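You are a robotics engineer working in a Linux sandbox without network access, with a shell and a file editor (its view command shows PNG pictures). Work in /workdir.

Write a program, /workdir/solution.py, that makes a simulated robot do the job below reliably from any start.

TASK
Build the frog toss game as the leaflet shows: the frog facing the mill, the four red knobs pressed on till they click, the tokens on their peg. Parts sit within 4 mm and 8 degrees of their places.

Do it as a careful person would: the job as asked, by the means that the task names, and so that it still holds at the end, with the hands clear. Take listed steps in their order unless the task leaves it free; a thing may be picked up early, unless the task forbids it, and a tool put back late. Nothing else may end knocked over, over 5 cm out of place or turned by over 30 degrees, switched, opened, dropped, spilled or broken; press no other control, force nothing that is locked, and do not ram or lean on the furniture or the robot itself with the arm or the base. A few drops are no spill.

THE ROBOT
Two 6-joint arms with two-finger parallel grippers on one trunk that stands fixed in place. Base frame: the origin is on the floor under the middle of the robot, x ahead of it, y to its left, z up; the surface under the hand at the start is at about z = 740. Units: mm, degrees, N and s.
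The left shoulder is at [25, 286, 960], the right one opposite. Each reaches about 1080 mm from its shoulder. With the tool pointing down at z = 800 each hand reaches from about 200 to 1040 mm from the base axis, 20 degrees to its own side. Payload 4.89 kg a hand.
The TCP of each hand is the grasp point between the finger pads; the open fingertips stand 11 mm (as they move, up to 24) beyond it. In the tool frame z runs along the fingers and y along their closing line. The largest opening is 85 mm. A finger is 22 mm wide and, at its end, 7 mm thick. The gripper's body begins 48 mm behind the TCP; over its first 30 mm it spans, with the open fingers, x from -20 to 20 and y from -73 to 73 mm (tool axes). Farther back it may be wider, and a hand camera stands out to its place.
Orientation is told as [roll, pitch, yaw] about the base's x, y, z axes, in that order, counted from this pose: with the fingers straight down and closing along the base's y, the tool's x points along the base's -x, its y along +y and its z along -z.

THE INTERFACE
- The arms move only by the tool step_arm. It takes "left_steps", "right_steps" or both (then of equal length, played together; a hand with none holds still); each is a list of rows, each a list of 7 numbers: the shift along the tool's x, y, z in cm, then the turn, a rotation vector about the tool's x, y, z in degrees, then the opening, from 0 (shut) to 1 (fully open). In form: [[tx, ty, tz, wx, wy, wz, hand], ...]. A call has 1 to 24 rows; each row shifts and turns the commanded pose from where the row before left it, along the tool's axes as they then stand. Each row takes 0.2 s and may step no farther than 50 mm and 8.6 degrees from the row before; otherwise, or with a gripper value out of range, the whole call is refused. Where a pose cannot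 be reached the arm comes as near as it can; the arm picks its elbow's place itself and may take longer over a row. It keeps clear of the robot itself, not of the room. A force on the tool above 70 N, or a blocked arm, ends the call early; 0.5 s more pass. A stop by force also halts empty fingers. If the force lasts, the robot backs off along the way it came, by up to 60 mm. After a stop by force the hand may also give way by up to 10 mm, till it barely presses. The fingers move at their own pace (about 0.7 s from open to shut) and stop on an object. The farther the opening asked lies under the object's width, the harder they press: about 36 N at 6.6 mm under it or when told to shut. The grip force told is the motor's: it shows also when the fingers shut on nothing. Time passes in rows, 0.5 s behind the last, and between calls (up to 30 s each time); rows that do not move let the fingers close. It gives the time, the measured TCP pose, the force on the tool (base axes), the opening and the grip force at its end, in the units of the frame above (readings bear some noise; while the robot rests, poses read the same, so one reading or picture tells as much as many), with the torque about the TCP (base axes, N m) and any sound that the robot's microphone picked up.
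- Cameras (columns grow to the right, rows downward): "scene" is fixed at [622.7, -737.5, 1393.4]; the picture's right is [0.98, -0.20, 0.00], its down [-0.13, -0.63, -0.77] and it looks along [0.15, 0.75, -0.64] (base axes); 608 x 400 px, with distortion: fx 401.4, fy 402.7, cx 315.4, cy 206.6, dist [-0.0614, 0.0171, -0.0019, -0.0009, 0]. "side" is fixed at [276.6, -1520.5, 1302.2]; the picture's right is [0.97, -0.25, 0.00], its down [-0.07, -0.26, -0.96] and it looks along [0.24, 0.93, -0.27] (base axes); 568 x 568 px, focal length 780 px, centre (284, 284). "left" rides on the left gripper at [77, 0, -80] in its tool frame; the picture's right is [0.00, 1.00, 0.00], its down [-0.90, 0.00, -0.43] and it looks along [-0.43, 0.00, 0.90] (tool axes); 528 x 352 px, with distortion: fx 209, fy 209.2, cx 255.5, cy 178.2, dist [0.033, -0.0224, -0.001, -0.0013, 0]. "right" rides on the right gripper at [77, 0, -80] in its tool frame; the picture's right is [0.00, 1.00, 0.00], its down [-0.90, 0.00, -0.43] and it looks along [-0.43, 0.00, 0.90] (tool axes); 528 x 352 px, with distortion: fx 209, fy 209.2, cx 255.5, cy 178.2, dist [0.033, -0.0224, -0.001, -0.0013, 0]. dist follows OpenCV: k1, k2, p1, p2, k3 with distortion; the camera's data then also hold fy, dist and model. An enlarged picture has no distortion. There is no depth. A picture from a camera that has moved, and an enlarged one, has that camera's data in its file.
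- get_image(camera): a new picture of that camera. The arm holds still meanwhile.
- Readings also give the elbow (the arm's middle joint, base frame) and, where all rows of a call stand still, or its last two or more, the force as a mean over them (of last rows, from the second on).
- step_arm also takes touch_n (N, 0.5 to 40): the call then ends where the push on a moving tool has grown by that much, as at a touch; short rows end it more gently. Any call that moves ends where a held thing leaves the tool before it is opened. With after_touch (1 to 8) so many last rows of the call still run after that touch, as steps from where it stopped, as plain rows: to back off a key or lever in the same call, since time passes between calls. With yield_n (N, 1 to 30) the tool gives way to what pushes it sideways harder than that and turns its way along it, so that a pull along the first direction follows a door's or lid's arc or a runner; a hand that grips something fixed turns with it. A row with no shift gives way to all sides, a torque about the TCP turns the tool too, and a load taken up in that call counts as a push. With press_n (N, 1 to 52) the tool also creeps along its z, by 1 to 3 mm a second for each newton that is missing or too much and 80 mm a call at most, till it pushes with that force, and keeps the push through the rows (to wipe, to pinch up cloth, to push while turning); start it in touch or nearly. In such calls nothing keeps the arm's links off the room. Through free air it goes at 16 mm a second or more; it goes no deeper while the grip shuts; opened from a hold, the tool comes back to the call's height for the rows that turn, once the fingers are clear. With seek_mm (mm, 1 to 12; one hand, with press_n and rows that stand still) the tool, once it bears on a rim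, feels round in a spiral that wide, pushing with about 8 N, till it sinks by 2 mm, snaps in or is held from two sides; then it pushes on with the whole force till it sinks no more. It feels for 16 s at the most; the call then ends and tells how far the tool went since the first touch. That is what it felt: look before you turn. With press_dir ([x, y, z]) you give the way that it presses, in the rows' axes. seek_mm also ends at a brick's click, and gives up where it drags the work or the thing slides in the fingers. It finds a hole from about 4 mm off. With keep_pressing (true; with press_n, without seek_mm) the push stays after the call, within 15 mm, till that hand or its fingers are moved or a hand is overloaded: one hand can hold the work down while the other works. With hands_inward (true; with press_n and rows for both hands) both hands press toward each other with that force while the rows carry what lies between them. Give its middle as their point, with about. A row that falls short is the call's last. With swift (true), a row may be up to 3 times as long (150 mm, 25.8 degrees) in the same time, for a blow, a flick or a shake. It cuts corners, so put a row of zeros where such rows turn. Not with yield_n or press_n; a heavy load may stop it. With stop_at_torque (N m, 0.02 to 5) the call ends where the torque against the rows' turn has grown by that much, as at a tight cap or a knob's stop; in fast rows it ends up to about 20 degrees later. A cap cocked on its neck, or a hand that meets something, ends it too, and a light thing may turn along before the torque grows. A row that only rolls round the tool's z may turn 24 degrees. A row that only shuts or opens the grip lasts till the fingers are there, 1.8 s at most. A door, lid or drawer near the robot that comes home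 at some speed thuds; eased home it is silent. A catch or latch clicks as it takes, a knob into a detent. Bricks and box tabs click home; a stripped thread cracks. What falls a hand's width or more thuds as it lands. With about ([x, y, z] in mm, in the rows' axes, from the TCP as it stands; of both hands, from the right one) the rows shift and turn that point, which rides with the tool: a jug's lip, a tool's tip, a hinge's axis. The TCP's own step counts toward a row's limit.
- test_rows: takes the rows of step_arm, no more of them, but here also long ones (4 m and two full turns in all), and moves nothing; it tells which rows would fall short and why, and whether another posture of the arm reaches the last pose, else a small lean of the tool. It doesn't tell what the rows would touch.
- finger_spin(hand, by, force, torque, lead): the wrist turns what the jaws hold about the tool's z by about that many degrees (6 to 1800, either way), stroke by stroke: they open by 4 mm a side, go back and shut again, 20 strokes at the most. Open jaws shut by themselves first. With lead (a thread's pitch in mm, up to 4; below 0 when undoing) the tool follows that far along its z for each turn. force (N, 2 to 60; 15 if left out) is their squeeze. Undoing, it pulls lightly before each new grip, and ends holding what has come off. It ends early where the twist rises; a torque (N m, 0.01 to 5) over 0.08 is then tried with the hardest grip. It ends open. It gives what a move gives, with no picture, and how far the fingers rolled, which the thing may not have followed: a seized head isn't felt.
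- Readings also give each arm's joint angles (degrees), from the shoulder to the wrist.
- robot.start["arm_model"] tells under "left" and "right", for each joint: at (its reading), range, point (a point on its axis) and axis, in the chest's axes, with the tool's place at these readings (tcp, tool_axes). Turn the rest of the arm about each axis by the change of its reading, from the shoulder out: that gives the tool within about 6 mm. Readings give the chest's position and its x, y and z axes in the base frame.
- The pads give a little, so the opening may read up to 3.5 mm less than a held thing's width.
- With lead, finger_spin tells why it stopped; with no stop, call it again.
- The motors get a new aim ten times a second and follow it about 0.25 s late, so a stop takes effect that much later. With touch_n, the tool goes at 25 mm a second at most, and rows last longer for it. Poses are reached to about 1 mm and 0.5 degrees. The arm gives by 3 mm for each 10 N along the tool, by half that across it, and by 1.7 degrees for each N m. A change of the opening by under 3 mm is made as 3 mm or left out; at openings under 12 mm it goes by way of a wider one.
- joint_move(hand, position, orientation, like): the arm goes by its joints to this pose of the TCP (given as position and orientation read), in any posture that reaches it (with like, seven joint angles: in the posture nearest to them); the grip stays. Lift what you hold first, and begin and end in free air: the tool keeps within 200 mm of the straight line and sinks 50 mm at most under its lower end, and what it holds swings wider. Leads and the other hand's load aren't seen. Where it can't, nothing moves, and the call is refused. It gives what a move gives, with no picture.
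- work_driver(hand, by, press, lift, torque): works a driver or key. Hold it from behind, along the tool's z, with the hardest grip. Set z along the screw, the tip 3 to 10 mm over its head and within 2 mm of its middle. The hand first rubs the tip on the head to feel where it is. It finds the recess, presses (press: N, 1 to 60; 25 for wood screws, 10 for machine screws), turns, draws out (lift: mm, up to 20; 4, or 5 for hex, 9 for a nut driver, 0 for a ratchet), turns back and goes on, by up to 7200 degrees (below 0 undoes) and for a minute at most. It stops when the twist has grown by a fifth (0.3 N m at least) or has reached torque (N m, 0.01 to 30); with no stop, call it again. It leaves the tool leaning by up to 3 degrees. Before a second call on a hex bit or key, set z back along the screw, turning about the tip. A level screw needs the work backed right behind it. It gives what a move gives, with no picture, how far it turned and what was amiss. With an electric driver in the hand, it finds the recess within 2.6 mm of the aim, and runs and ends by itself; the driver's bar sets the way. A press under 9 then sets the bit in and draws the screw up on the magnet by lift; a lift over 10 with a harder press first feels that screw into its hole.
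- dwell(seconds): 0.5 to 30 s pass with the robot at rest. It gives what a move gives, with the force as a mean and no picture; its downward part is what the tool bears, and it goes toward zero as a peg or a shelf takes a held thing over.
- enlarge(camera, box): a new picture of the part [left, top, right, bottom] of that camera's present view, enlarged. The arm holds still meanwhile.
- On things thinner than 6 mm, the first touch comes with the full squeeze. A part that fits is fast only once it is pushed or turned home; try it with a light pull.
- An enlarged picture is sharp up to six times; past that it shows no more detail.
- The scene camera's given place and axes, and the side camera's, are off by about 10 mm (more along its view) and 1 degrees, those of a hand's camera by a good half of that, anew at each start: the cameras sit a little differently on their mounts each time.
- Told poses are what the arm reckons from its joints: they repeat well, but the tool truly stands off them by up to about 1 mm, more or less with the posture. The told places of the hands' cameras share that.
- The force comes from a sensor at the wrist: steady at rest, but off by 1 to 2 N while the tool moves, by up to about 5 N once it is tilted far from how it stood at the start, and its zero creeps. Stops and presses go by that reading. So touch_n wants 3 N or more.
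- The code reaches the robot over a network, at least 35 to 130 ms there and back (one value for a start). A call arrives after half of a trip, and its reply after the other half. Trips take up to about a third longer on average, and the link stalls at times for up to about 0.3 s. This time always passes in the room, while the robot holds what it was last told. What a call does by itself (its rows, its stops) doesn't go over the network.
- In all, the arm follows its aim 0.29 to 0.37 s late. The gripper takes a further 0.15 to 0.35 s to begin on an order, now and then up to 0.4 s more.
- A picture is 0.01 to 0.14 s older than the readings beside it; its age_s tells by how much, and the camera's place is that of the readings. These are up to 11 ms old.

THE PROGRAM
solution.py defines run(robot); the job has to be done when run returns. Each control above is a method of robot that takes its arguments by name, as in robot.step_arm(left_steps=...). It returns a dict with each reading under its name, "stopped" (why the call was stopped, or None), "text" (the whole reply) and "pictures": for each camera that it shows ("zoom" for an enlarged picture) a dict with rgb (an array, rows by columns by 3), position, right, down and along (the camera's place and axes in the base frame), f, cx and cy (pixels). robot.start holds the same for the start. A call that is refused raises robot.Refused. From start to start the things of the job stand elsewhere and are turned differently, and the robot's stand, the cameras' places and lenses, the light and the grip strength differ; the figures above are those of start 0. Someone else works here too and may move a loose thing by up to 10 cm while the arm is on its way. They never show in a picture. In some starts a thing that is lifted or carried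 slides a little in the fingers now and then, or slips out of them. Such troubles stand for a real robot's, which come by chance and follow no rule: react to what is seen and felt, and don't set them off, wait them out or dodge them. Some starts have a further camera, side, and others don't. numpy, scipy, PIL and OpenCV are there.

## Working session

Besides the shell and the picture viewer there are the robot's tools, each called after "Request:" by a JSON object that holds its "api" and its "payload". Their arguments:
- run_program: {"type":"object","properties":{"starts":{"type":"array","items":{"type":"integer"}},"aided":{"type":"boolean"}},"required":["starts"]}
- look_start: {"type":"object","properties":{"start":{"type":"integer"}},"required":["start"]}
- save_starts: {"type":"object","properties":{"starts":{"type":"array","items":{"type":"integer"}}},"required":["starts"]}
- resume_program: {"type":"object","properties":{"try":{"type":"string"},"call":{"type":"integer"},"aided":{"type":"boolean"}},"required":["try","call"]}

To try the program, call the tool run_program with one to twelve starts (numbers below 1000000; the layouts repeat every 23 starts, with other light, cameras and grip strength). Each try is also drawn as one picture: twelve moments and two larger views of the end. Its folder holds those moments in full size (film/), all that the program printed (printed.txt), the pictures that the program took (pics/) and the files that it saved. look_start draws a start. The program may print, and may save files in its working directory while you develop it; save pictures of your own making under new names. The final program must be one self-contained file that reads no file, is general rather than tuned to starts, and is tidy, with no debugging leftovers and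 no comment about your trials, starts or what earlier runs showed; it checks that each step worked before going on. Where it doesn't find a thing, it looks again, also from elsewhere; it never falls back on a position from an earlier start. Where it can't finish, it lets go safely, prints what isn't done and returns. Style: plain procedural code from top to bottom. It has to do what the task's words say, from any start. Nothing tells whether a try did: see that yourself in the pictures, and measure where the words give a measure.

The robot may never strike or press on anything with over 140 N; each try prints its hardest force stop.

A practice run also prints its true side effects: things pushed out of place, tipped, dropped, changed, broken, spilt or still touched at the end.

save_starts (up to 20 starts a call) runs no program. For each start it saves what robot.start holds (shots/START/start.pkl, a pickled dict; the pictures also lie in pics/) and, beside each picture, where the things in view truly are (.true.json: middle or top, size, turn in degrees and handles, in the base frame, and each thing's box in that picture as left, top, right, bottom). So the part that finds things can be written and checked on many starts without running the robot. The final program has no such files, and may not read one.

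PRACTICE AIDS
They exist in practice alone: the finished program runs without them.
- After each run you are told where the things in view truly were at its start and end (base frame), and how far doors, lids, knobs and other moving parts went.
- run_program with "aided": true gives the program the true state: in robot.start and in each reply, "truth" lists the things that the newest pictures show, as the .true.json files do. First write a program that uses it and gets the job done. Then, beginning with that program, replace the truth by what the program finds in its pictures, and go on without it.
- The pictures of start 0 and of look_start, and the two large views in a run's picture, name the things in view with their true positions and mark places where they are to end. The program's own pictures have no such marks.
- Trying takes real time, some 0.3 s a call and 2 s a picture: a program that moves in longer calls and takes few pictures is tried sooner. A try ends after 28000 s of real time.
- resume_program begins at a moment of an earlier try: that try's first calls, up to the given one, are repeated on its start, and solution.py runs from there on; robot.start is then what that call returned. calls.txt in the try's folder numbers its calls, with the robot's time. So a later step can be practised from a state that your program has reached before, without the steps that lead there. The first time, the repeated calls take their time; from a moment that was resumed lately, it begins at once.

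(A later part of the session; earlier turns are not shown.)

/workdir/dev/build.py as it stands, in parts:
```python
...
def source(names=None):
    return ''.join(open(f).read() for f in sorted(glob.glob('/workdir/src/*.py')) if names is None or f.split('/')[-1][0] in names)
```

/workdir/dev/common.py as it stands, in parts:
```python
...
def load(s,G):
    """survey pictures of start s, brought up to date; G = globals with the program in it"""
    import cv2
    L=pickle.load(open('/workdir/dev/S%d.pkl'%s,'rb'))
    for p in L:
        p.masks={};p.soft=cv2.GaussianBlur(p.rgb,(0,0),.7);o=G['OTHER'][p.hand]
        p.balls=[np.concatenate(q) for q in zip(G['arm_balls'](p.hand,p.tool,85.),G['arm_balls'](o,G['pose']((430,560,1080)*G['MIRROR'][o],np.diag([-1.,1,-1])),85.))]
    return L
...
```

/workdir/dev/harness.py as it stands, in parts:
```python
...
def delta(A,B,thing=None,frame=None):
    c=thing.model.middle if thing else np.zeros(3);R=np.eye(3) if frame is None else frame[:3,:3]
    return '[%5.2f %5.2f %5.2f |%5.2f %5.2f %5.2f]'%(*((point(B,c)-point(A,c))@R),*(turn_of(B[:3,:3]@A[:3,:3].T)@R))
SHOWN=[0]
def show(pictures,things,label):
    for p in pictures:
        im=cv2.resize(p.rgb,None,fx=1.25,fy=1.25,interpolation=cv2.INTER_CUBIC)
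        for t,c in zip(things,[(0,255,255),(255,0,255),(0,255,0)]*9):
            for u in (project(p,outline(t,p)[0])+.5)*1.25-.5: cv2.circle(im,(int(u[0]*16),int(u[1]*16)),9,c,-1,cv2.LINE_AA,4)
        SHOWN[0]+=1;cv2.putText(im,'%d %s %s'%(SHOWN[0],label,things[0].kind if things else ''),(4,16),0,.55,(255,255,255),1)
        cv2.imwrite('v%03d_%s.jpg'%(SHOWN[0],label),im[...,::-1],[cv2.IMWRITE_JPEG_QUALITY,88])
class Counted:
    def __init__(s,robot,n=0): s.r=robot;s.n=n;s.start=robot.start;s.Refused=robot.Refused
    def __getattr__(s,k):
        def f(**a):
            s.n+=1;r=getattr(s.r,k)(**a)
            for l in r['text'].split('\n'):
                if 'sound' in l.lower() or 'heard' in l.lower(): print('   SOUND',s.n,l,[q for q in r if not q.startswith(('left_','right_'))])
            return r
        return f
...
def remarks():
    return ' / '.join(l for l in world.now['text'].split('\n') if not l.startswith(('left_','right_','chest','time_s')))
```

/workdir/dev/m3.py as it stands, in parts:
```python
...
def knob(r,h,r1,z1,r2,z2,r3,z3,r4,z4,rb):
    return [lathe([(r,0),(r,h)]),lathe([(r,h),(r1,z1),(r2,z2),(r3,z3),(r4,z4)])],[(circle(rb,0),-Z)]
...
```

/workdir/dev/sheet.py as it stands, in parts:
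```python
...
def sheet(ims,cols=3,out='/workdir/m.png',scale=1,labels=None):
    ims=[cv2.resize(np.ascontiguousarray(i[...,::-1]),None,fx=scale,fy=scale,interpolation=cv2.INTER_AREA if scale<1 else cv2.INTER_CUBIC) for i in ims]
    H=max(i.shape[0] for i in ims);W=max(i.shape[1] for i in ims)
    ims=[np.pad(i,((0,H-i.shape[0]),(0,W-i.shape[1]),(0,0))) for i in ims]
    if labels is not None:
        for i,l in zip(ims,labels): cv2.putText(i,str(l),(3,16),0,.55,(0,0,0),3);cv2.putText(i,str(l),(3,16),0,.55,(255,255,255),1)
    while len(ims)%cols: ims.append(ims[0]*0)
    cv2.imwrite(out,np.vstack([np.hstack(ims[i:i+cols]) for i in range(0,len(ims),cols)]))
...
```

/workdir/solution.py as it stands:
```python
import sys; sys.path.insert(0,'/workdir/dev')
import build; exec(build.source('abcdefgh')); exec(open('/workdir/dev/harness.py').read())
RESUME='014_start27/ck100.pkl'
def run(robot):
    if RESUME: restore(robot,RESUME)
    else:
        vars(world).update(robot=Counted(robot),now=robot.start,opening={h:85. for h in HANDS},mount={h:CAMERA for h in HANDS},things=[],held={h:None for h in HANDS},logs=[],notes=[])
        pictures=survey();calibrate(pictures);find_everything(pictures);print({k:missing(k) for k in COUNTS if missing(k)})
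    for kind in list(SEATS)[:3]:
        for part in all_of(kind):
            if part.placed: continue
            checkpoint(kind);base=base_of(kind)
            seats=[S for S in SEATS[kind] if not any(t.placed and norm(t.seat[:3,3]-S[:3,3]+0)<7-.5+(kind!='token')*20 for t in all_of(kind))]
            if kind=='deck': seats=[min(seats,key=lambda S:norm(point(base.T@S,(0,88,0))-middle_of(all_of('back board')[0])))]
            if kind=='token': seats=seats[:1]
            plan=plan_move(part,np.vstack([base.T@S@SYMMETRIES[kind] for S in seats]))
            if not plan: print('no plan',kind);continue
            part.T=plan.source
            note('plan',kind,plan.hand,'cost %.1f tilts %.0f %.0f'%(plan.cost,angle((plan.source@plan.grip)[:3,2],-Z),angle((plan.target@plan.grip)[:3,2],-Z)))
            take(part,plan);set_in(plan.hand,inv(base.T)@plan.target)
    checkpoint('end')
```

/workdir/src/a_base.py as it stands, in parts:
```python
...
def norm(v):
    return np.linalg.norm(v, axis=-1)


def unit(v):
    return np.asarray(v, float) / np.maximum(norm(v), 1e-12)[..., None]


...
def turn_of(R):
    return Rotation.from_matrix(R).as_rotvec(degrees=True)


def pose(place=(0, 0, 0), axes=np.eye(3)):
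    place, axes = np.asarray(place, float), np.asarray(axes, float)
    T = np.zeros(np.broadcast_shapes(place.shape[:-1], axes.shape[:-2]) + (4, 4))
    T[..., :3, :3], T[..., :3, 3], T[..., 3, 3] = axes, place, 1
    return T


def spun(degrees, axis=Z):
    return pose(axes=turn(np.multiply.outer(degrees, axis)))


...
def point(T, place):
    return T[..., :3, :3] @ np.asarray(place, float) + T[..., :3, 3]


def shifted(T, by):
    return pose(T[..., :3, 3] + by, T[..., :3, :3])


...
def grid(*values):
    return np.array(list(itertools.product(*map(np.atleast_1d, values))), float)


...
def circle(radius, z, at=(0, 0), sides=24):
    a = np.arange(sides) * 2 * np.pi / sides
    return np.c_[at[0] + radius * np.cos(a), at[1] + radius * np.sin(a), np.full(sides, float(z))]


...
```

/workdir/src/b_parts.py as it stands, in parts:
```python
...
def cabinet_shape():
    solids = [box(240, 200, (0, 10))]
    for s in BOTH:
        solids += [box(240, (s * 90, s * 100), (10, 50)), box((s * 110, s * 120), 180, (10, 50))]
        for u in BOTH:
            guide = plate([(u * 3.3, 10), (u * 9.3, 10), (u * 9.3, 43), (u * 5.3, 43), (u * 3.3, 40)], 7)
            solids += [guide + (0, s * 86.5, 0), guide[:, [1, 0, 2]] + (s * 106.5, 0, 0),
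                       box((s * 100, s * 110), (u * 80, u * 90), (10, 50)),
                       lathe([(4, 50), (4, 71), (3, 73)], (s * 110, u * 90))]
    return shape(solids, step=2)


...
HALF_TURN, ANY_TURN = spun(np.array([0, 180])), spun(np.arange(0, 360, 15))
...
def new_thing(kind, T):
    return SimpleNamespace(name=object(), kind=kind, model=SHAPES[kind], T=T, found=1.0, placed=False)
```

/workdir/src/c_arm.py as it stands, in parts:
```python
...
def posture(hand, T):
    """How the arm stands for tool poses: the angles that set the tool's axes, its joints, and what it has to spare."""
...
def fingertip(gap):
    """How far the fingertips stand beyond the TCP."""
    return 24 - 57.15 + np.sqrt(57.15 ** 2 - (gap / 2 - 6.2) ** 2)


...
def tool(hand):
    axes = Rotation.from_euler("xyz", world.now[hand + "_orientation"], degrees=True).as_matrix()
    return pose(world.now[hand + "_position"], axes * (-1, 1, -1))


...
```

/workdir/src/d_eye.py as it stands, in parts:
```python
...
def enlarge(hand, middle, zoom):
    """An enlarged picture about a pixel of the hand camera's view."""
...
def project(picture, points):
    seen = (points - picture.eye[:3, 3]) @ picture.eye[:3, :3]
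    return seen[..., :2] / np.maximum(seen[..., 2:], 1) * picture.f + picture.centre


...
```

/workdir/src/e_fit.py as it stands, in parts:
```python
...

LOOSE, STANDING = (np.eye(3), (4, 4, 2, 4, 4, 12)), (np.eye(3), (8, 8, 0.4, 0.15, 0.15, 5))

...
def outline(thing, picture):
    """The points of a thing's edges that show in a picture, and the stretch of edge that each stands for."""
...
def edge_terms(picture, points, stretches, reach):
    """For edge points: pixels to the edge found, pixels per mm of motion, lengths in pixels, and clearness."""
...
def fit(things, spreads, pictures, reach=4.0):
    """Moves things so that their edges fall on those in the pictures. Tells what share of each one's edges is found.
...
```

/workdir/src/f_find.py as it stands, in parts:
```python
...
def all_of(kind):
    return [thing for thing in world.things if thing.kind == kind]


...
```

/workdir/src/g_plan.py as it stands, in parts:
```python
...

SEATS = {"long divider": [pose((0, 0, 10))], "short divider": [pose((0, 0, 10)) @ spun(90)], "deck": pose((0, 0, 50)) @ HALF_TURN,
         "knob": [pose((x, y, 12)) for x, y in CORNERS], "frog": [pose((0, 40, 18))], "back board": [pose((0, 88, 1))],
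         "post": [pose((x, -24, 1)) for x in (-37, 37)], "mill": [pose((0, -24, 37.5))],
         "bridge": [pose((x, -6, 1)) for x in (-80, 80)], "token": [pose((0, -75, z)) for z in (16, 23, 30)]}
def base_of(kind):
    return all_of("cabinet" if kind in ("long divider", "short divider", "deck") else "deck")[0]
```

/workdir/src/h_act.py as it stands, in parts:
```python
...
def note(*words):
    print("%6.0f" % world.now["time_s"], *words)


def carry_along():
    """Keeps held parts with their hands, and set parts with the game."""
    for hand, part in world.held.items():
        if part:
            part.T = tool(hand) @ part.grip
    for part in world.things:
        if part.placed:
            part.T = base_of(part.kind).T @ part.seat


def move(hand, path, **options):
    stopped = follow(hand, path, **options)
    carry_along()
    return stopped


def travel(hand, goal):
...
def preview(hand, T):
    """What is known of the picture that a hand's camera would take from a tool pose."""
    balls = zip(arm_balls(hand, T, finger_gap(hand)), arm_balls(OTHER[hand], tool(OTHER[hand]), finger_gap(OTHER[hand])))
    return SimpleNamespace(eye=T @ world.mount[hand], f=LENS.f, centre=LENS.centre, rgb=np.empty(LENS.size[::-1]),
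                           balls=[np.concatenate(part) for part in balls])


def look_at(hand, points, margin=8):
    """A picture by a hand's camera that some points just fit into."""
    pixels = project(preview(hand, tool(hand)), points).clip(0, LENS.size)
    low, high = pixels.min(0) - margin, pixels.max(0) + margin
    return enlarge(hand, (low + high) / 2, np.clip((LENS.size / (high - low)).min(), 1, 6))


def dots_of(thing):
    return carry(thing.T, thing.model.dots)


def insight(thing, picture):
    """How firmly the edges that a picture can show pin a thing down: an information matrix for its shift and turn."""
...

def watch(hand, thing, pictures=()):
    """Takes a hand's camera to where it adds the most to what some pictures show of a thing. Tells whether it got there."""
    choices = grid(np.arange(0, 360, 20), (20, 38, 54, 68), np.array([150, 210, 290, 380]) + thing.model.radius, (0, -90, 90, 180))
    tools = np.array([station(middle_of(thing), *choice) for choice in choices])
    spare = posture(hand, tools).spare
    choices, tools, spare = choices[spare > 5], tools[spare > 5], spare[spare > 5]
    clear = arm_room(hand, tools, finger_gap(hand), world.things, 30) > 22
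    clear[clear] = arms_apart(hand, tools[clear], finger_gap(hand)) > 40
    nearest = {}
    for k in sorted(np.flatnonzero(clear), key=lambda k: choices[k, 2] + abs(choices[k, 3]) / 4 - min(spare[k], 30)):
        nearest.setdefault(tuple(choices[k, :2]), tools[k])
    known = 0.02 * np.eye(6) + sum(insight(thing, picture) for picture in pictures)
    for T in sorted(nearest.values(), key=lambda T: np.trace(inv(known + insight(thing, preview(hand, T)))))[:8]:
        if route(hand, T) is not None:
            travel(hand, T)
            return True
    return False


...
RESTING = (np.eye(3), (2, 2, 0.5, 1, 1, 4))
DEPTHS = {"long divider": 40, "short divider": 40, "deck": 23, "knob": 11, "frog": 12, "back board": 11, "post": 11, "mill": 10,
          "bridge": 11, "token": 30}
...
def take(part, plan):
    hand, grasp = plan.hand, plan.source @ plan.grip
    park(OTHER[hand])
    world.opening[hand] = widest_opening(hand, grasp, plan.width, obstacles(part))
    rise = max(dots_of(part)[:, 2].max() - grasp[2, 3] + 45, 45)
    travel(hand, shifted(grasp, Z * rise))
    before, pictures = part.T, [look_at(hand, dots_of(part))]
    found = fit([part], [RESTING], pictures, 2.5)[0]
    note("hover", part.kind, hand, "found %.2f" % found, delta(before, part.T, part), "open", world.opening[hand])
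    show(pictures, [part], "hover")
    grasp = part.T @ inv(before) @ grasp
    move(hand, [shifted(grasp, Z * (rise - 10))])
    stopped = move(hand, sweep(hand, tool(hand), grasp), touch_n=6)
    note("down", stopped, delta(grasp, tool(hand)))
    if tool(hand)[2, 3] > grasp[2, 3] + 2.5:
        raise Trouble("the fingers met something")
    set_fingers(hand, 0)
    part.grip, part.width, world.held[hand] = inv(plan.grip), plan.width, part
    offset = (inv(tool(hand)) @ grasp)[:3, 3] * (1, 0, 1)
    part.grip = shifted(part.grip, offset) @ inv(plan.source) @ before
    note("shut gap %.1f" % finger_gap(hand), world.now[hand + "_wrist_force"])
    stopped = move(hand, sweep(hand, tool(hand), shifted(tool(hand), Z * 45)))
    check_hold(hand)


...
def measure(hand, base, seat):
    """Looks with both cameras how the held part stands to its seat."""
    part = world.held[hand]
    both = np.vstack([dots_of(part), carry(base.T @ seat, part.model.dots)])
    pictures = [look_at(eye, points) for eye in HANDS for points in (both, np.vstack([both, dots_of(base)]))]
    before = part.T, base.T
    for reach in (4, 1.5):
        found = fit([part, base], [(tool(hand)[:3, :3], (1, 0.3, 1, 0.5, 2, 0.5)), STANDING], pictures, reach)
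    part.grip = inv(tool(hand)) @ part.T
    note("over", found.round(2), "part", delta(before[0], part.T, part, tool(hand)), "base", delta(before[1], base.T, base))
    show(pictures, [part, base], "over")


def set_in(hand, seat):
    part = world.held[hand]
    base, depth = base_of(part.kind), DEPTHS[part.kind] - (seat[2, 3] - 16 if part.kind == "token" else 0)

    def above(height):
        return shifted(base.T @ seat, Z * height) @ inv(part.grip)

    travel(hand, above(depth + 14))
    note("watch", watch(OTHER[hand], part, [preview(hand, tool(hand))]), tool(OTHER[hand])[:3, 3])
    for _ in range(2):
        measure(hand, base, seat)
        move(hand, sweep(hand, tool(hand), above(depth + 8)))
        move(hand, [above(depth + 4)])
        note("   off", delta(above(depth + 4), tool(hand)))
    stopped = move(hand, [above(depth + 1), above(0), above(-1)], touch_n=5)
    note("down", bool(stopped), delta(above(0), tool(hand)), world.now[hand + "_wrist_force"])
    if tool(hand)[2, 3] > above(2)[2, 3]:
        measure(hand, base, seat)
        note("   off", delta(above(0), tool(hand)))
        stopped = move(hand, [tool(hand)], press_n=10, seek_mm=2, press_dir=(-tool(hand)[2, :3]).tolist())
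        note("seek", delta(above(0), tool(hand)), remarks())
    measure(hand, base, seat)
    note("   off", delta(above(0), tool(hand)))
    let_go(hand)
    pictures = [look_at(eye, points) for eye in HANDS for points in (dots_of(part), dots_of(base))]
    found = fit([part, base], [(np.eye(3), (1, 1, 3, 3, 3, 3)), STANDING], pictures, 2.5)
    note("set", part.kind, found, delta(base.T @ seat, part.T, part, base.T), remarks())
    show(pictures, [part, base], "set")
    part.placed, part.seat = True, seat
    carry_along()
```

```bash
cd /workdir; python - <<'E'
s=open('src/b_parts.py').read()
s=s.replace("box(240, 200, (0, 10))]","box(240, 200, (0, 8))]").replace("(s * 90, s * 100), (10, 50)), box((s * 110, s * 120), 180, (10, 50))","(s * 90, s * 100), (8, 50)), box((s * 110, s * 120), 180, (8, 50))")
s=s.replace("(u * 3.3, 10), (u * 9.3, 10)","(u * 3.3, 8), (u * 9.3, 8)").replace("(u * 80, u * 90), (10, 50))","(u * 80, u * 90), (8, 50))")
open('src/b_parts.py','w').write(s)
s=open('src/g_plan.py').read()
s=s.replace('[pose((0, 0, 10))], "short divider": [pose((0, 0, 10))','[pose((0, 0, 8))], "short divider": [pose((0, 0, 8))')
open('src/g_plan.py','w').write(s)
s=open('src/e_fit.py').read()
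s=s.replace("(8, 8, 0.4, 0.15, 0.15, 5)","(8, 8, 0.01, 0.005, 0.005, 5)")
open('src/e_fit.py','w').write(s)
s=open('src/h_act.py').read()
s=s.replace('''    for part in world.things:
        if part.placed:
''','''    for deck in all_of("deck"):
        if deck.placed:
            all_of("cabinet")[0].T = deck.T @ inv(deck.seat)
    for part in world.things:
        if part.placed:
''')
s=s.replace('''    """A picture by a hand's camera that some points just fit into."""
    pixels = project(preview(hand, tool(hand)), points).clip(0, LENS.size)
    low, high = pixels.min(0) - margin, pixels.max(0) + margin
    return enlarge(hand, (low + high) / 2, np.clip((LENS.size / (high - low)).min(), 1, 6))
''','''    """Pictures by a hand's camera that some points just fit into."""
    pixels = project(preview(hand, tool(hand)), points)
    low, high = (pixels.min(0) - margin).clip(0, LENS.size - 10), (pixels.max(0) + margin).clip(10, LENS.size)
    tiles = np.ceil((high - low) / LENS.size * 1.99).astype(int)
    size = (high - low) / tiles
    return [enlarge(hand, low + (tile + 0.5) * size, min((LENS.size / size).min(), 6)) for tile in grid(*map(range, tiles))]
''')
s=s.replace("before, pictures = part.T, [look_at(hand, dots_of(part))]","before, pictures = part.T, look_at(hand, dots_of(part))")
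s=s.replace("    pictures = [look_at(eye, points) for eye in HANDS for points in (both, np.vstack([both, dots_of(base)]))]\n",
"""    pictures = [picture for eye in HANDS for picture in look_at(eye, np.vstack([both, dots_of(base)])) + (look_at(eye, both) if part.model.radius < 70 else [])]
""")
s=s.replace("""    pictures = [look_at(eye, points) for eye in HANDS for points in (dots_of(part), dots_of(base))]
""","""    pictures = [picture for eye in HANDS for picture in look_at(eye, np.vstack([dots_of(part), dots_of(base)])) + (look_at(eye, dots_of(part)) if part.model.radius < 70 else [])]
""")
s=s.replace('''def watch(hand, thing, pictures=()):
    """Takes a hand's camera to where it adds the most to what some pictures show of a thing. Tells whether it got there."""
''','''def watch(hand, things, pictures=()):
    """Takes a hand's camera to where it adds the most to what some pictures show of things. Tells whether it got there."""
    thing = things[0]
''')
s=s.replace('''    known = 0.02 * np.eye(6) + sum(insight(thing, picture) for picture in pictures)
    for T in sorted(nearest.values(), key=lambda T: np.trace(inv(known + insight(thing, preview(hand, T)))))[:8]:
''','''    known = [0.02 * np.eye(6) + sum(insight(thing, picture) for picture in pictures) for thing in things]

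    def doubt(T):
        return sum(np.trace(inv(before + insight(thing, preview(hand, T)))) for thing, before in zip(things, known))

    for T in sorted(nearest.values(), key=doubt)[:8]:
''')
s=s.replace("watch(OTHER[hand], part, [","watch(OTHER[hand], [part, base], [")
s=s.replace('"long divider": 40, "short divider": 40','"long divider": 42, "short divider": 42')
s+='''    if part.kind == "knob":
        press(hand, part)


def press(hand, knob):
    top = point(knob.T, Z * 25)
    world.opening[hand] = 0
    tools = pose(top, (ANY_TURN @ spun(180, Y))[:, :3, :3]) @ pose(-Z * fingertip(0))
    goal = tools[(posture(hand, tools).spare - 0.1 * norm(turn_of(tools[:, :3, :3] @ tool(hand)[:3, :3].T))).argmax()]
    travel(hand, shifted(goal, Z * 25))
    move(hand, [shifted(goal, Z * 12), shifted(goal, -Z * 3)], touch_n=5)
    note("knob touch", delta(goal, tool(hand)), world.now[hand + "_wrist_force"])
    for force in (20, 35, 50):
        move(hand, [tool(hand)] * 4, press_n=force)
        note("pressed", force, delta(goal, tool(hand)), world.now[hand + "_wrist_force"], remarks())
    move(hand, [shifted(goal, Z * 25)])
    pictures = [picture for eye in HANDS for picture in look_at(eye, dots_of(base_of("knob"))) + look_at(eye, dots_of(knob))]
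    found = fit([knob, base_of("knob")], [(np.eye(3), (1, 1, 3, 3, 3, 3)), STANDING], pictures, 2.5)
    note("knob", found, delta(base_of("knob").T @ knob.seat, knob.T, knob))
    show(pictures, [knob, base_of("knob")], "knob")
    carry_along()
'''
open('src/h_act.py','w').write(s)
s=open('dev/harness.py').read()
a=s.index("def show(");b=s.index("class Counted")
s=s[:a]+'''def show(pictures,things,label):
    SHOWN[0]+=1
    P=[{k:(cv2.imencode('.jpg',v[...,::-1],[cv2.IMWRITE_JPEG_QUALITY,96,cv2.IMWRITE_JPEG_SAMPLING_FACTOR,cv2.IMWRITE_JPEG_SAMPLING_FACTOR_444])[1] if k=='rgb' else v) for k,v in vars(p).items() if k not in('soft','masks')} for p in pictures]
    W=list(world.things)+[t for t in things if not any(t is u for u in world.things)]
    pickle.dump((P,[{k:v for k,v in vars(t).items() if k not in('model','name')} for t in W],[[i for i,u in enumerate(W) if u is t][0] for t in things],label),open('v%03d.pkl'%SHOWN[0],'wb'))
    print('         (v%d: %d)'%(SHOWN[0],len(P)))
'''+s[b:]
open('dev/harness.py','w').write(s)
open('dev/v.py','w').write('''"""v.py RUN n[:i,j] ... : overlays of saved looks"""
import sys,glob;sys.path.insert(0,'/workdir/dev')
from common import *
import build;exec(build.source())
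def look(run,n):
    P,W,idx,label=pickle.load(open(glob.glob('/workdir/runs/%s*/v%03d.pkl'%(run,n))[0],'rb'))
    world.things=[]
    for d in W:
        t=new_thing(d['kind'],d['T']);vars(t).update(d);world.things.append(t)
    pics=[]
    for d in P:
        p=SimpleNamespace(**d);p.rgb=np.ascontiguousarray(cv2.imdecode(p.rgb,1)[...,::-1]);p.soft=cv2.GaussianBlur(p.rgb,(0,0),.7);p.masks={};pics.append(p)
    return pics,[world.things[i] for i in idx],label
def draw(p,things,sc=1.):
    im=cv2.resize(p.rgb,None,fx=sc,fy=sc,interpolation=cv2.INTER_CUBIC)
    for t,c in zip(things,[(0,255,255),(255,0,255),(0,255,0)]*9):
        for u in (project(p,outline(t,p)[0])+.5)*sc-.5: cv2.circle(im,(int(u[0]*16),int(u[1]*16)),9,c,-1,cv2.LINE_AA,4)
    return im
if __name__=='__main__':
    ims=[];L=[];sc=1.;raw=False
    for a in sys.argv[2:]:
        if a[0]=='x': sc=float(a[1:]);continue
        if a=='raw': raw=True;continue
        n,_,sel=a.partition(':');pics,things,label=look(sys.argv[1],int(n))
        for i in (map(int,sel.split(',')) if sel else range(len(pics))):
            ims.append(draw(pics[i],[] if raw else things,max(sc,1)));L.append('%s:%d %s %s %s'%(n,i,label,pics[i].hand,things[0].kind if things else ''))
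    sheet(ims,min(len(ims),int(3.01/sc)),labels=L,scale=min(sc,1))
''')
s=open('solution.py').read()
s=s.replace("list(SEATS)[:3]","list(SEATS)[:4]")
open('solution.py','w').write(s)
E
```

```text
(no output)
```

Request:
{"api": "resume_program", "payload": {"try": "014_start27", "call": 100}}

```text
start 27: the program crashed; ended at 297 s after 210 calls; force stops 0; side effects: none; picture: runs/016_start27/film.png
truly, at the start (base frame, mm): green game cabinet middle [669.0, 139.0, 776.0], turned -161.0 degrees; long divider middle [866.0, 388.0, 767.0], turned -93.0 degrees; short divider middle [822.0, 390.0, 767.0], turned -93.0 degrees; cream game deck middle [643.0, 410.0, 763.0], turned 5.0 degrees; green back board middle [835.0, -155.0, 790.0], turned -90.0 degrees; brass frog middle [795.0, -370.0, 767.0], turned 96.0 degrees; black mill post middle [902.0, 177.0, 762.0], turned -40.0 degrees; blue bridge middle [520.0, -155.0, 768.0], turned -92.0 degrees; black mill post middle [908.0, -37.0, 762.0], turned -159.0 degrees; blue bridge middle [947.0, -217.0, 768.0], turned -167.0 degrees; red paddle mill middle [663.0, -335.0, 754.0], turned 24.0 degrees; brass token middle [573.0, -80.0, 769.0], turned -90.0 degrees; brass token middle [573.0, -155.0, 769.0], turned -90.0 degrees; brass token middle [573.0, -230.0, 769.0], turned -90.0 degrees; red corner knob middle [755.0, -270.0, 765.0], turned -46.0 degrees; red corner knob middle [578.0, -302.0, 753.0], turned 70.0 degrees
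truly, at the end (base frame, mm): green game cabinet middle [666.0, 139.0, 776.0], turned -161.0 degrees; long divider middle [667.0, 139.0, 787.0], turned -161.0 degrees; short divider middle [665.0, 138.0, 794.0], turned -71.0 degrees; cream game deck middle [672.0, 142.0, 841.0], turned -165.0 degrees; green back board middle [835.0, -155.0, 790.0], turned -90.0 degrees; brass frog middle [795.0, -370.0, 767.0], turned 96.0 degrees; black mill post middle [902.0, 177.0, 762.0], turned -40.0 degrees; blue bridge middle [520.0, -155.0, 768.0], turned -92.0 degrees; black mill post middle [908.0, -37.0, 762.0], turned -159.0 degrees; blue bridge middle [947.0, -217.0, 768.0], turned -167.0 degrees; red paddle mill middle [663.0, -335.0, 754.0], turned 24.0 degrees; brass token middle [573.0, -80.0, 769.0], turned -90.0 degrees; brass token middle [573.0, -155.0, 769.0], turned -90.0 degrees; brass token middle [573.0, -230.0, 769.0], turned -90.0 degrees; red corner knob middle [590.0, 26.0, 838.0], turned 7.0 degrees; red corner knob middle [578.0, -302.0, 753.0], turned 70.0 degrees
2.1, 0.0, -0.2]
   250 watch True [503.4  60.8 890.2]
   250 over [0.9  0.88] part [ 0.18 -0.04  0.73 |-0.13  3.92  0.16] base [ 0.22  0.08 -0.00 | 0.00  0.00  0.01]
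         (v20: 8)
   254    off [ 0.32  0.09 -0.08 |-0.02  0.12 -0.10]
   254 over [0.9  0.87] part [ 0.27 -0.06 -0.42 | 0.25  0.07 -0.07] base [-0.10  0.07 -0.00 | 0.00  0.00 -0.01]
         (v21: 8)
   258    off [-0.41 -0.35 -0.40 | 0.06 -0.21  0.13]
   260 down True [ 0.49  0.35  1.10 |-0.18  0.19 -0.38] [1.5, 1.2, 0.4]
   260 over [0.91 0.9 ] part [-0.44 -0.05  0.21 |-0.64 -3.27 -0.51] base [-0.09  0.20 -0.00 |-0.00  0.00 -0.01]
         (v22: 8)
   260    off [ 0.01 -0.12  1.72 | 0.63 -3.08 -0.40]
   265 set knob [0.97 0.87] [-1.30  0.22  0.30 |-0.01  0.63  2.69] right joints allow a turn about the tool's z of: [150.0, -190.0]
         (v23: 8)
   270 knob touch [ 0.23  0.21 -0.18 | 0.00  0.30 -0.20] [0.2, -0.5, 0.5]
   272 pressed 20 [ 0.43  0.41 -0.58 | 0.00  0.00 -0.30] [-3.9, -3.2, 19.2] right joints allow a turn about the tool's z of: [140.0, -200.0]
   274 pressed 35 [ 0.33  0.61 -0.58 | 0.10 -0.20 -0.30] [-7.1, -5.5, 33.4] right joints allow a turn about the tool's z of: [140.0, -200.0]
   276 pressed 50 [ 0.43  0.81 -0.78 | 0.10 -0.40 -0.30] [-10.8, -7.8, 50.4] right joints allow a turn about the tool's z of: [140.0, -200.0]
   278 knob [0.98 0.84] [ 1.01 -0.24  0.49 | 0.03 -0.10  2.44]
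         (v24: 8)
--- call 302 knob cpu 8
   278 plan knob left cost 6.6 tilts 42 43
   287 hover knob left found 0.96 [-2.03  0.77  0.03 | 0.74 -0.15  0.36] open 42.6
         (v25: 1)
   291 down None [-0.00 -0.05 -0.46 | 0.29 -0.16  0.09]
   293 shut gap 18.7 [-1.8, 1.1, -2.1]
   SOUND 310 heard: thud ['stopped', 'text', 'time_s', "left joints allow a turn about the tool's z of", 'chest position', 'chest axes', 'heard', 'stopped in row 7 (left hand)', 'pictures']
Traceback (most recent call last):
  File "solution.py", line 20, in run
    take(part,plan);set_in(plan.hand,inv(base.T)@plan.target)
                    ~~~~~~^^^^^^^^^^^^^^^^^^^^^^^^^^^^^^^^^^^
  File "<string>", line 1312, in set_in
  File "<string>", line 1159, in travel
<run_path>.Trouble: the left arm was stopped: stopped in row 7 (left hand): the held thing left the tool; the commanded pose is now the measured one
```

```bash
cd /workdir; d=$(ls -d runs/* | tail -1); echo $d; grep -v '(v' $d/printed.txt | sed 's/[a-z]* joints allow a turn[^]]*]//' | cut -c1-200 | head -100
```

```text
runs/016_start27
--- call 100 long divider cpu 1
    66 plan long divider left cost 1.3 tilts 0 0
    72 hover long divider left found 0.77 [-0.05 -1.22  0.38 |-0.71 -0.06  0.08] open 30
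    76 down None [ 0.20 -0.54 -0.36 | 0.04 -0.32  0.28]
    78 shut gap 5.9 [-0.3, 0.4, 0.7]
    88 watch True [645.6   7.5 942.6]
    88 over [0.73 0.6 ] part [ 3.15 -0.04 -1.24 |-0.71  3.26 -0.27] base [-0.19  0.29  0.00 |-0.00  0.00  0.04]
    91    off [ 0.02  0.07 -0.12 | 0.00 -0.04 -0.21]
    91 over [0.73 0.67] part [-3.25  0.00  1.71 | 0.85 -3.93  0.30] base [-0.25 -0.07  0.00 |-0.00  0.00  0.07]
    95    off [-0.39 -0.16 -0.11 |-0.03 -0.08 -0.05]
    96 down True [-1.09 -0.56 30.19 |-0.03 -0.08 -0.05] [-0.5, 0.1, 0.4]
    96 over [0.76 0.7 ] part [-0.05 -0.02  0.20 |-0.39 -6.38 -0.04] base [ 0.04 -0.17  0.00 |-0.00  0.00 -0.06]
    96    off [-3.07 -1.22 30.06 | 2.41 -5.99  0.04]
   107 seek [-1.47  0.18 20.76 | 2.35 -6.44  0.05]  / the left tool went since the first touch: [1.5, 1.6, -5.0] / stopped in row 3 (left hand): it sank and bears again, or is held from two sides; the
   107 over [0.78 0.71] part [ 0.74  0.01 -0.34 |-0.14 -4.32  0.04] base [-0.39 -0.09  0.00 |-0.00  0.00  0.00]
   107    off [-3.06 -0.44 21.41 | 3.88 -10.48  0.02]
   111 set long divider [0.95 0.68] [-2.10 -0.24 21.52 |-0.13 11.14  0.08] 
--- call 143 short divider cpu 2
   111 plan short divider left cost 1.6 tilts 0 0
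   120 hover short divider left found 0.88 [-0.17 -0.66  0.79 | 1.83 -0.52  0.05] open 30
   124 down None [-0.09 -0.47 -0.43 | 0.24 -0.10  0.01]
   126 shut gap 5.9 [-0.3, 0.0, 0.9]
   138 watch True [514.1 128.9 879.6]
   138 over [0.86 0.62] part [ 0.68  0.16  1.43 | 0.33 -2.10  0.04] base [ 0.66  0.26  0.00 |-0.00  0.00 -0.01]
   142    off [ 0.28  0.25 -0.29 |-0.05  0.11  0.20]
   142 over [0.81 0.63] part [-0.11  0.15 -0.22 | 0.03 -0.14  0.02] base [ 0.38 -0.23 -0.00 |-0.00  0.00 -0.06]
   145    off [-0.10 -0.93  0.69 |-0.20  0.09 -0.26]
   147 down True [ 0.40  0.37 40.79 | 0.24  0.35  0.24] [0.0, -0.7, 1.4]
   147 over [0.8  0.64] part [ 0.14  0.09  0.35 | 0.04  0.04 -0.03] base [ 0.03 -0.22  0.00 |-0.00  0.00 -0.00]
   147    off [ 0.43  0.76 40.43 | 0.26  0.40  0.27]
   152 seek [-0.07 -0.44 32.13 | 1.25 -0.00  0.24]  / the left tool went since the first touch: [-0.9, -1.1, -7.9] / stopped in row 3 (left hand): it sank and bears again, or is held from two sides; t
   152 over [0.78 0.63] part [-0.17  0.06 -0.55 |-0.23  0.76  0.03] base [ 0.22  0.14  0.00 | 0.00  0.00  0.02]
   152    off [-0.19 -1.01 32.35 | 2.04  0.03  0.19]
   157 set short divider [0.32 0.62] [-0.50  0.24 32.96 |-1.16  3.19 -0.51] 
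--- call 192 deck cpu 4
   157 plan deck left cost 2.0 tilts 0 0
   168 hover deck left found 0.86 [-0.10  0.68  0.19 |-0.16  0.07 -0.00] open 68
   173 down None [-0.20  0.24 -0.06 |-0.04 -0.25 -0.27]
   175 shut gap 44.0 [-0.4, -0.5, 0.6]
   188 watch True [580.3 -14.6 987.2]
   188 over [0.83 0.62] part [ 0.01  0.11 -0.14 |-0.18  0.80 -0.20] base [-0.32  0.24 -0.00 | 0.00  0.00  0.09]
   191    off [ 0.08 -0.12  4.40 | 0.20 -0.27 -0.16]
   191 over [0.82 0.53] part [-0.61  0.17  0.50 | 0.24  3.38  0.09] base [ 1.05  0.88 -0.00 | 0.00  0.00 -0.03]
   195    off [-0.86 -0.83  4.22 | 0.12  0.36 -0.04]
   196 down True [-0.86 -0.83 31.52 | 0.19  0.17 -0.03] [-2.5, -2.0, 2.4]
   196 over [0.84 0.56] part [-0.43  0.05  0.53 | 0.10  3.90  0.19] base [-0.85 -0.37 -0.00 | 0.00 -0.00 -0.15]
   196    off [-1.21 -0.94 31.14 | 1.51 -3.49 -0.08]
   214 seek [ 0.49 -0.04 28.84 | 0.77 -2.16 -3.66]  / the left tool went since the first touch: [1.8, 0.8, -2.4]
   214 over [0.86 0.51] part [ 0.14  0.05  0.37 |-0.18  0.16 -0.02] base [-1.66 -1.16  0.00 | 0.00  0.00  0.19]
   214    off [ 2.11  1.09 28.58 | 0.66 -2.36 -3.81]
   218 set deck [0.89 0.49] [-5.47 -0.13 28.60 | 0.19  2.44 -3.94] 
--- call 239 knob cpu 6
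   218 plan knob right cost 6.7 tilts 42 43
   229 hover knob right found 0.95 [-0.98  0.92  0.18 |-1.87 -1.64  0.09] open 42.6
   233 down None [-0.57 -0.69 -0.19 |-0.10 -0.18  0.16]
   235 shut gap 18.7 [-2.1, 0.0, -0.2]
   250 watch True [503.4  60.8 890.2]
   250 over [0.9  0.88] part [ 0.18 -0.04  0.73 |-0.13  3.92  0.16] base [ 0.22  0.08 -0.00 | 0.00  0.00  0.01]
   254    off [ 0.32  0.09 -0.08 |-0.02  0.12 -0.10]
   254 over [0.9  0.87] part [ 0.27 -0.06 -0.42 | 0.25  0.07 -0.07] base [-0.10  0.07 -0.00 | 0.00  0.00 -0.01]
   258    off [-0.41 -0.35 -0.40 | 0.06 -0.21  0.13]
   260 down True [ 0.49  0.35  1.10 |-0.18  0.19 -0.38] [1.5, 1.2, 0.4]
   260 over [0.91 0.9 ] part [-0.44 -0.05  0.21 |-0.64 -3.27 -0.51] base [-0.09  0.20 -0.00 |-0.00  0.00 -0.01]
   260    off [ 0.01 -0.12  1.72 | 0.63 -3.08 -0.40]
   265 set knob [0.97 0.87] [-1.30  0.22  0.30 |-0.01  0.63  2.69] 
   270 knob touch [ 0.23  0.21 -0.18 | 0.00  0.30 -0.20] [0.2, -0.5, 0.5]
   272 pressed 20 [ 0.43  0.41 -0.58 | 0.00  0.00 -0.30] [-3.9, -3.2, 19.2] 
   274 pressed 35 [ 0.33  0.61 -0.58 | 0.10 -0.20 -0.30] [-7.1, -5.5, 33.4] 
   276 pressed 50 [ 0.43  0.81 -0.78 | 0.10 -0.40 -0.30] [-10.8, -7.8, 50.4] 
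   278 knob [0.98 0.84] [ 1.01 -0.24  0.49 | 0.03 -0.10  2.44]
--- call 302 knob cpu 8
   278 plan knob left cost 6.6 tilts 42 43
   287 hover knob left found 0.96 [-2.03  0.77  0.03 | 0.74 -0.15  0.36] open 42.6
   291 down None [-0.00 -0.05 -0.46 | 0.29 -0.16  0.09]
   293 shut gap 18.7 [-1.8, 1.1, -2.1]
   SOUND 310 heard: thud ['stopped', 'text', 'time_s', "
Traceback (most recent call last):
  File "solution.py", line 20, in run
    take(part,plan);set_in(plan.hand,inv(base.T)@plan.target)
                    ~~~~~~^^^^^^^^^^^^^^^^^^^^^^^^^^^^^^^^^^^
  File "<string>", line 1312, in set_in
  File "<string>", line 1159, in travel
<run_path>.Trouble: the left arm was stopped: stopped in row 7 (left hand): the held thing left the tool; the commanded pose is now the measured one
```

```bash
cd /workdir; grep '(v' runs/016_start27/printed.txt | head -8 | tr -d '\n'; OMP_NUM_THREADS=1 python dev/v.py 016 2:2,4,6 3:2,4,6 4:2,4,6
```

```text
         (v1: 2)         (v2: 5)         (v3: 5)         (v4: 5)         (v5: 5)         (v6: 5)         (v7: 2)         (v8: 6)Traceback (most recent call last):
  File "/workdir/dev/v.py", line 26, in <module>
    ims.append(draw(pics[i],[] if raw else things,max(sc,1)));L.append('%s:%d %s %s %s'%(n,i,label,pics[i].hand,things[0].kind if things else ''))
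                    ~~~~^^^
IndexError: list index out of range
```

View /workdir/m.png

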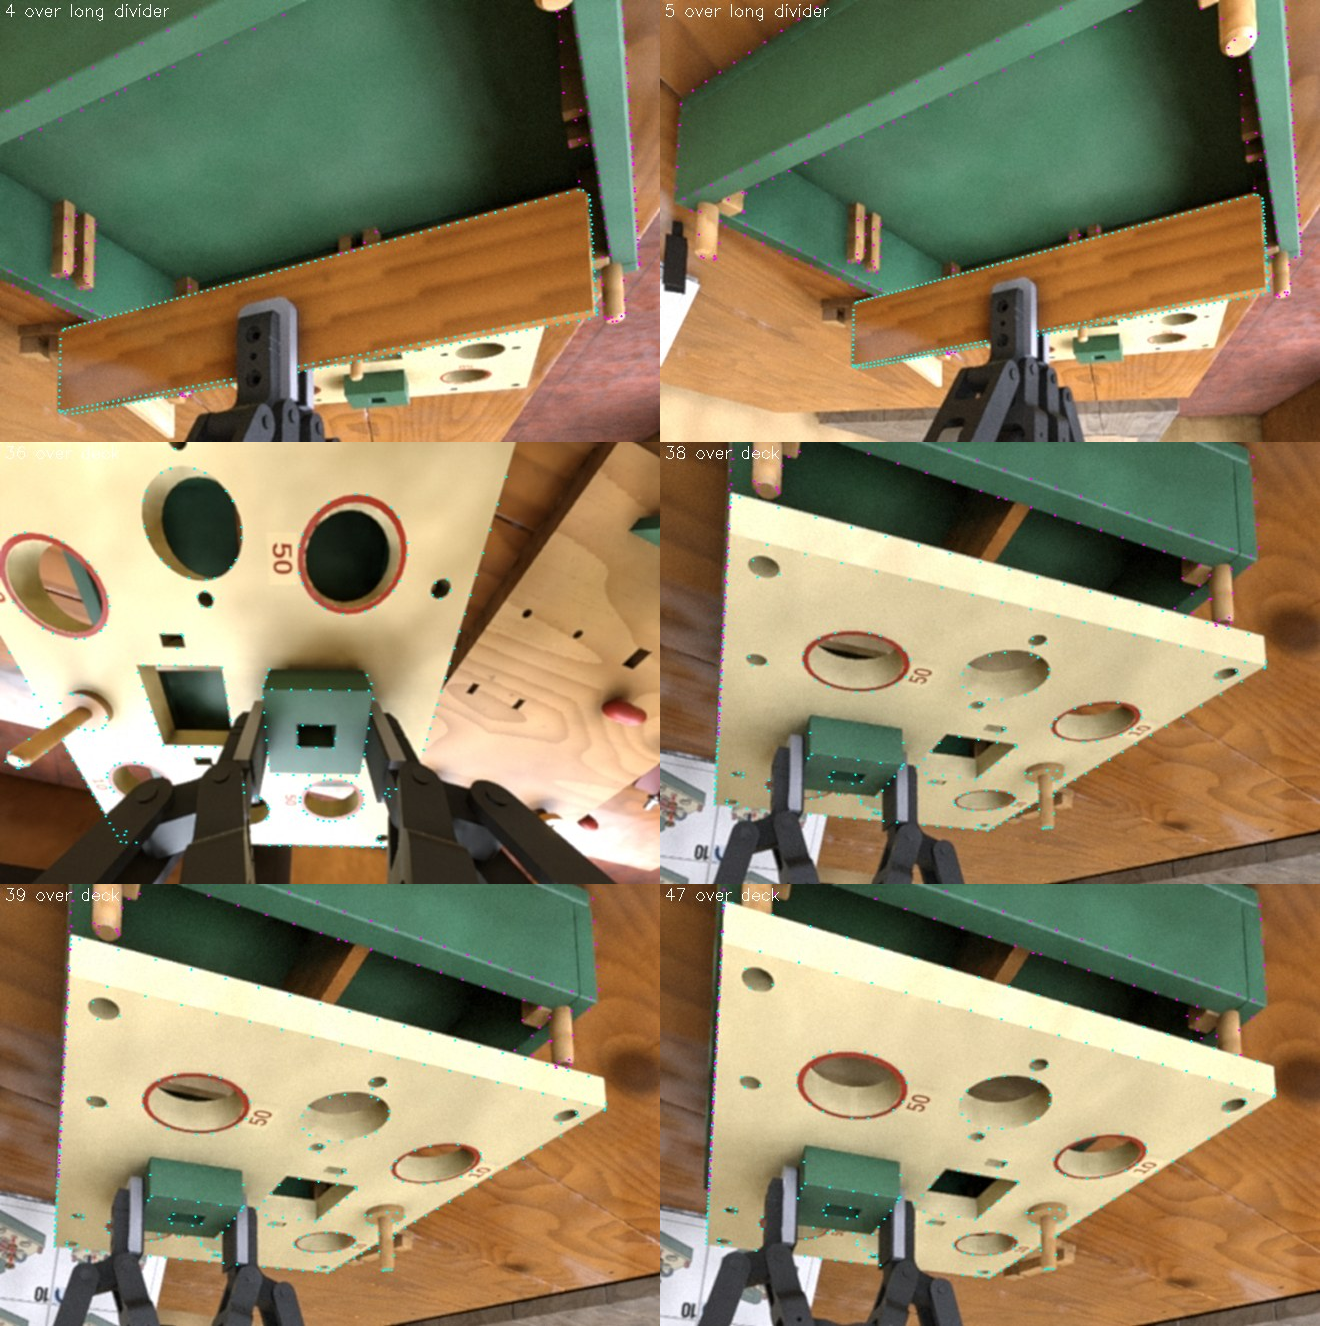

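```bash
cd /workdir; OMP_NUM_THREADS=1 python dev/v.py 016 2:1,3,4 3:1,3,4 4:1,3,4
```

```text
(no output)
```

View /workdir/m.png

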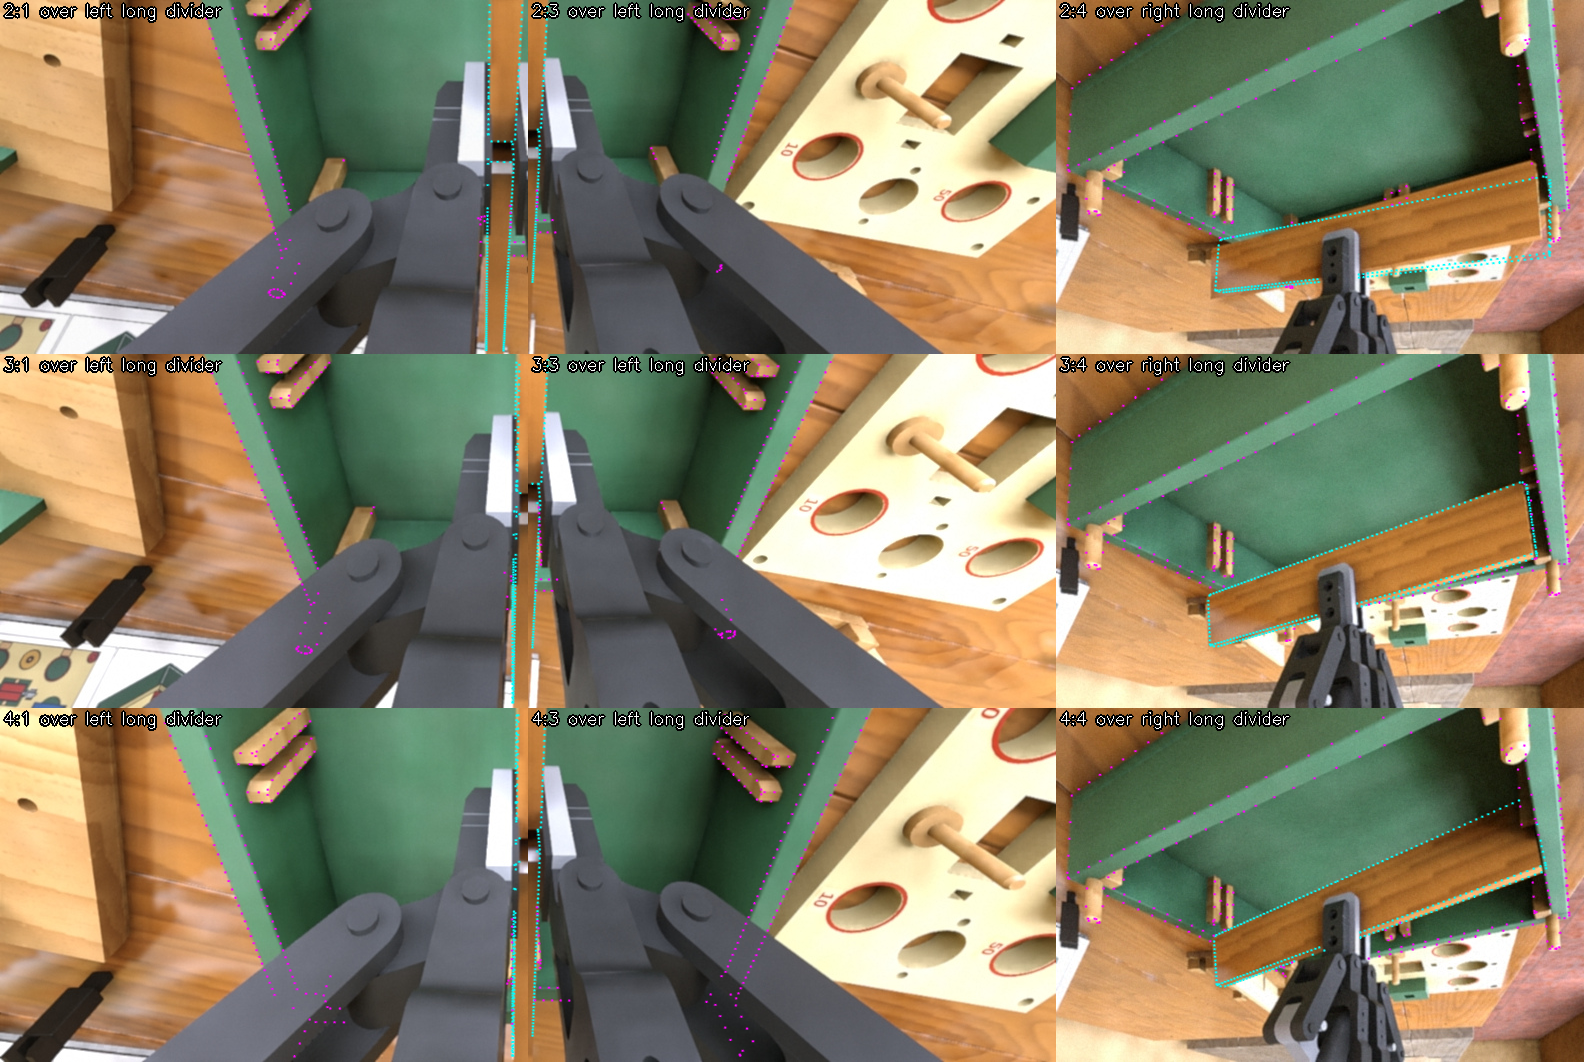

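```bash
cd /workdir; cat > dev/f1.py <<'E'
from v import *
exec(open('/workdir/dev/harness.py').read())
pics,(part,base),_=look('016',3);grip=part.grip
pics,(part,base),_=look('016',2)
Tt=pics[0].tool;B=base.T
for name,sel in (('all',pics),('own',pics[:4]),('obs',pics[4:])):
    part.T=T0=Tt@grip;base.T=B
    for reach in (4,1.5):
        f=fit([part,base],[(Tt[:3,:3],(1,.3,1,.5,2,.5)),STANDING],sel,reach)
        print(name,reach,f,delta(T0,part.T,part,Tt),delta(B,base.T,base))
part.T=T0;base.T=B
ims=[]
for p in (pics[0],pics[1],pics[4]):
    im=cv2.resize(p.rgb,None,fx=2,fy=2,interpolation=cv2.INTER_CUBIC)
    P,S=outline(part,p);o,sl,ln,c=edge_terms(p,P,S,4);u=project(p,P);n=unit(project(p,P+S/10)-u)[:,::-1]*(1,-1)
    for a,b in zip(u,u+o[:,None]*n):
        cv2.line(im,tuple(((a+.5)*2).astype(int)),tuple(((b+.5)*2).astype(int)),(255,0,0),1);cv2.circle(im,tuple(((a+.5)*2).astype(int)),1,(0,255,255),-1)
    ims.append(im)
sheet([ims[0][:,800:],ims[1][:,800:],ims[2][200:,200:]],3)
E
OMP_NUM_THREADS=1 python dev/f1.py
```

```text
all 4 [0.73 0.64] [ 2.63 -0.01 -1.28 |-0.88  3.87 -0.27] [ 0.25  0.14  0.00 |-0.00 -0.00  0.03]
all 1.5 [0.73 0.6 ] [ 3.24 -0.01 -1.67 |-0.94  4.04 -0.28] [ 0.01 -0.04  0.00 | 0.00  0.00 -0.00]
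own 4 [0.87 0.59] [ 2.40  0.02 -1.19 |-0.89  4.14 -0.30] [ 0.37  0.10  0.00 | 0.00  0.00  0.01]
own 1.5 [0.88 0.59] [ 3.37  0.03 -1.93 |-0.96  3.80 -0.27] [ 0.01  0.03  0.00 | 0.00  0.00  0.01]
obs 4 [0.78 0.66] [-0.78 -0.15  0.17 | 0.32 -0.14  0.06] [-0.27  0.24  0.00 |-0.00 -0.00 -0.04]
obs 1.5 [0.76 0.65] [-1.00 -0.25  0.19 | 0.54 -0.15  0.06] [-0.06  0.17  0.00 |-0.00  0.00 -0.04]
```

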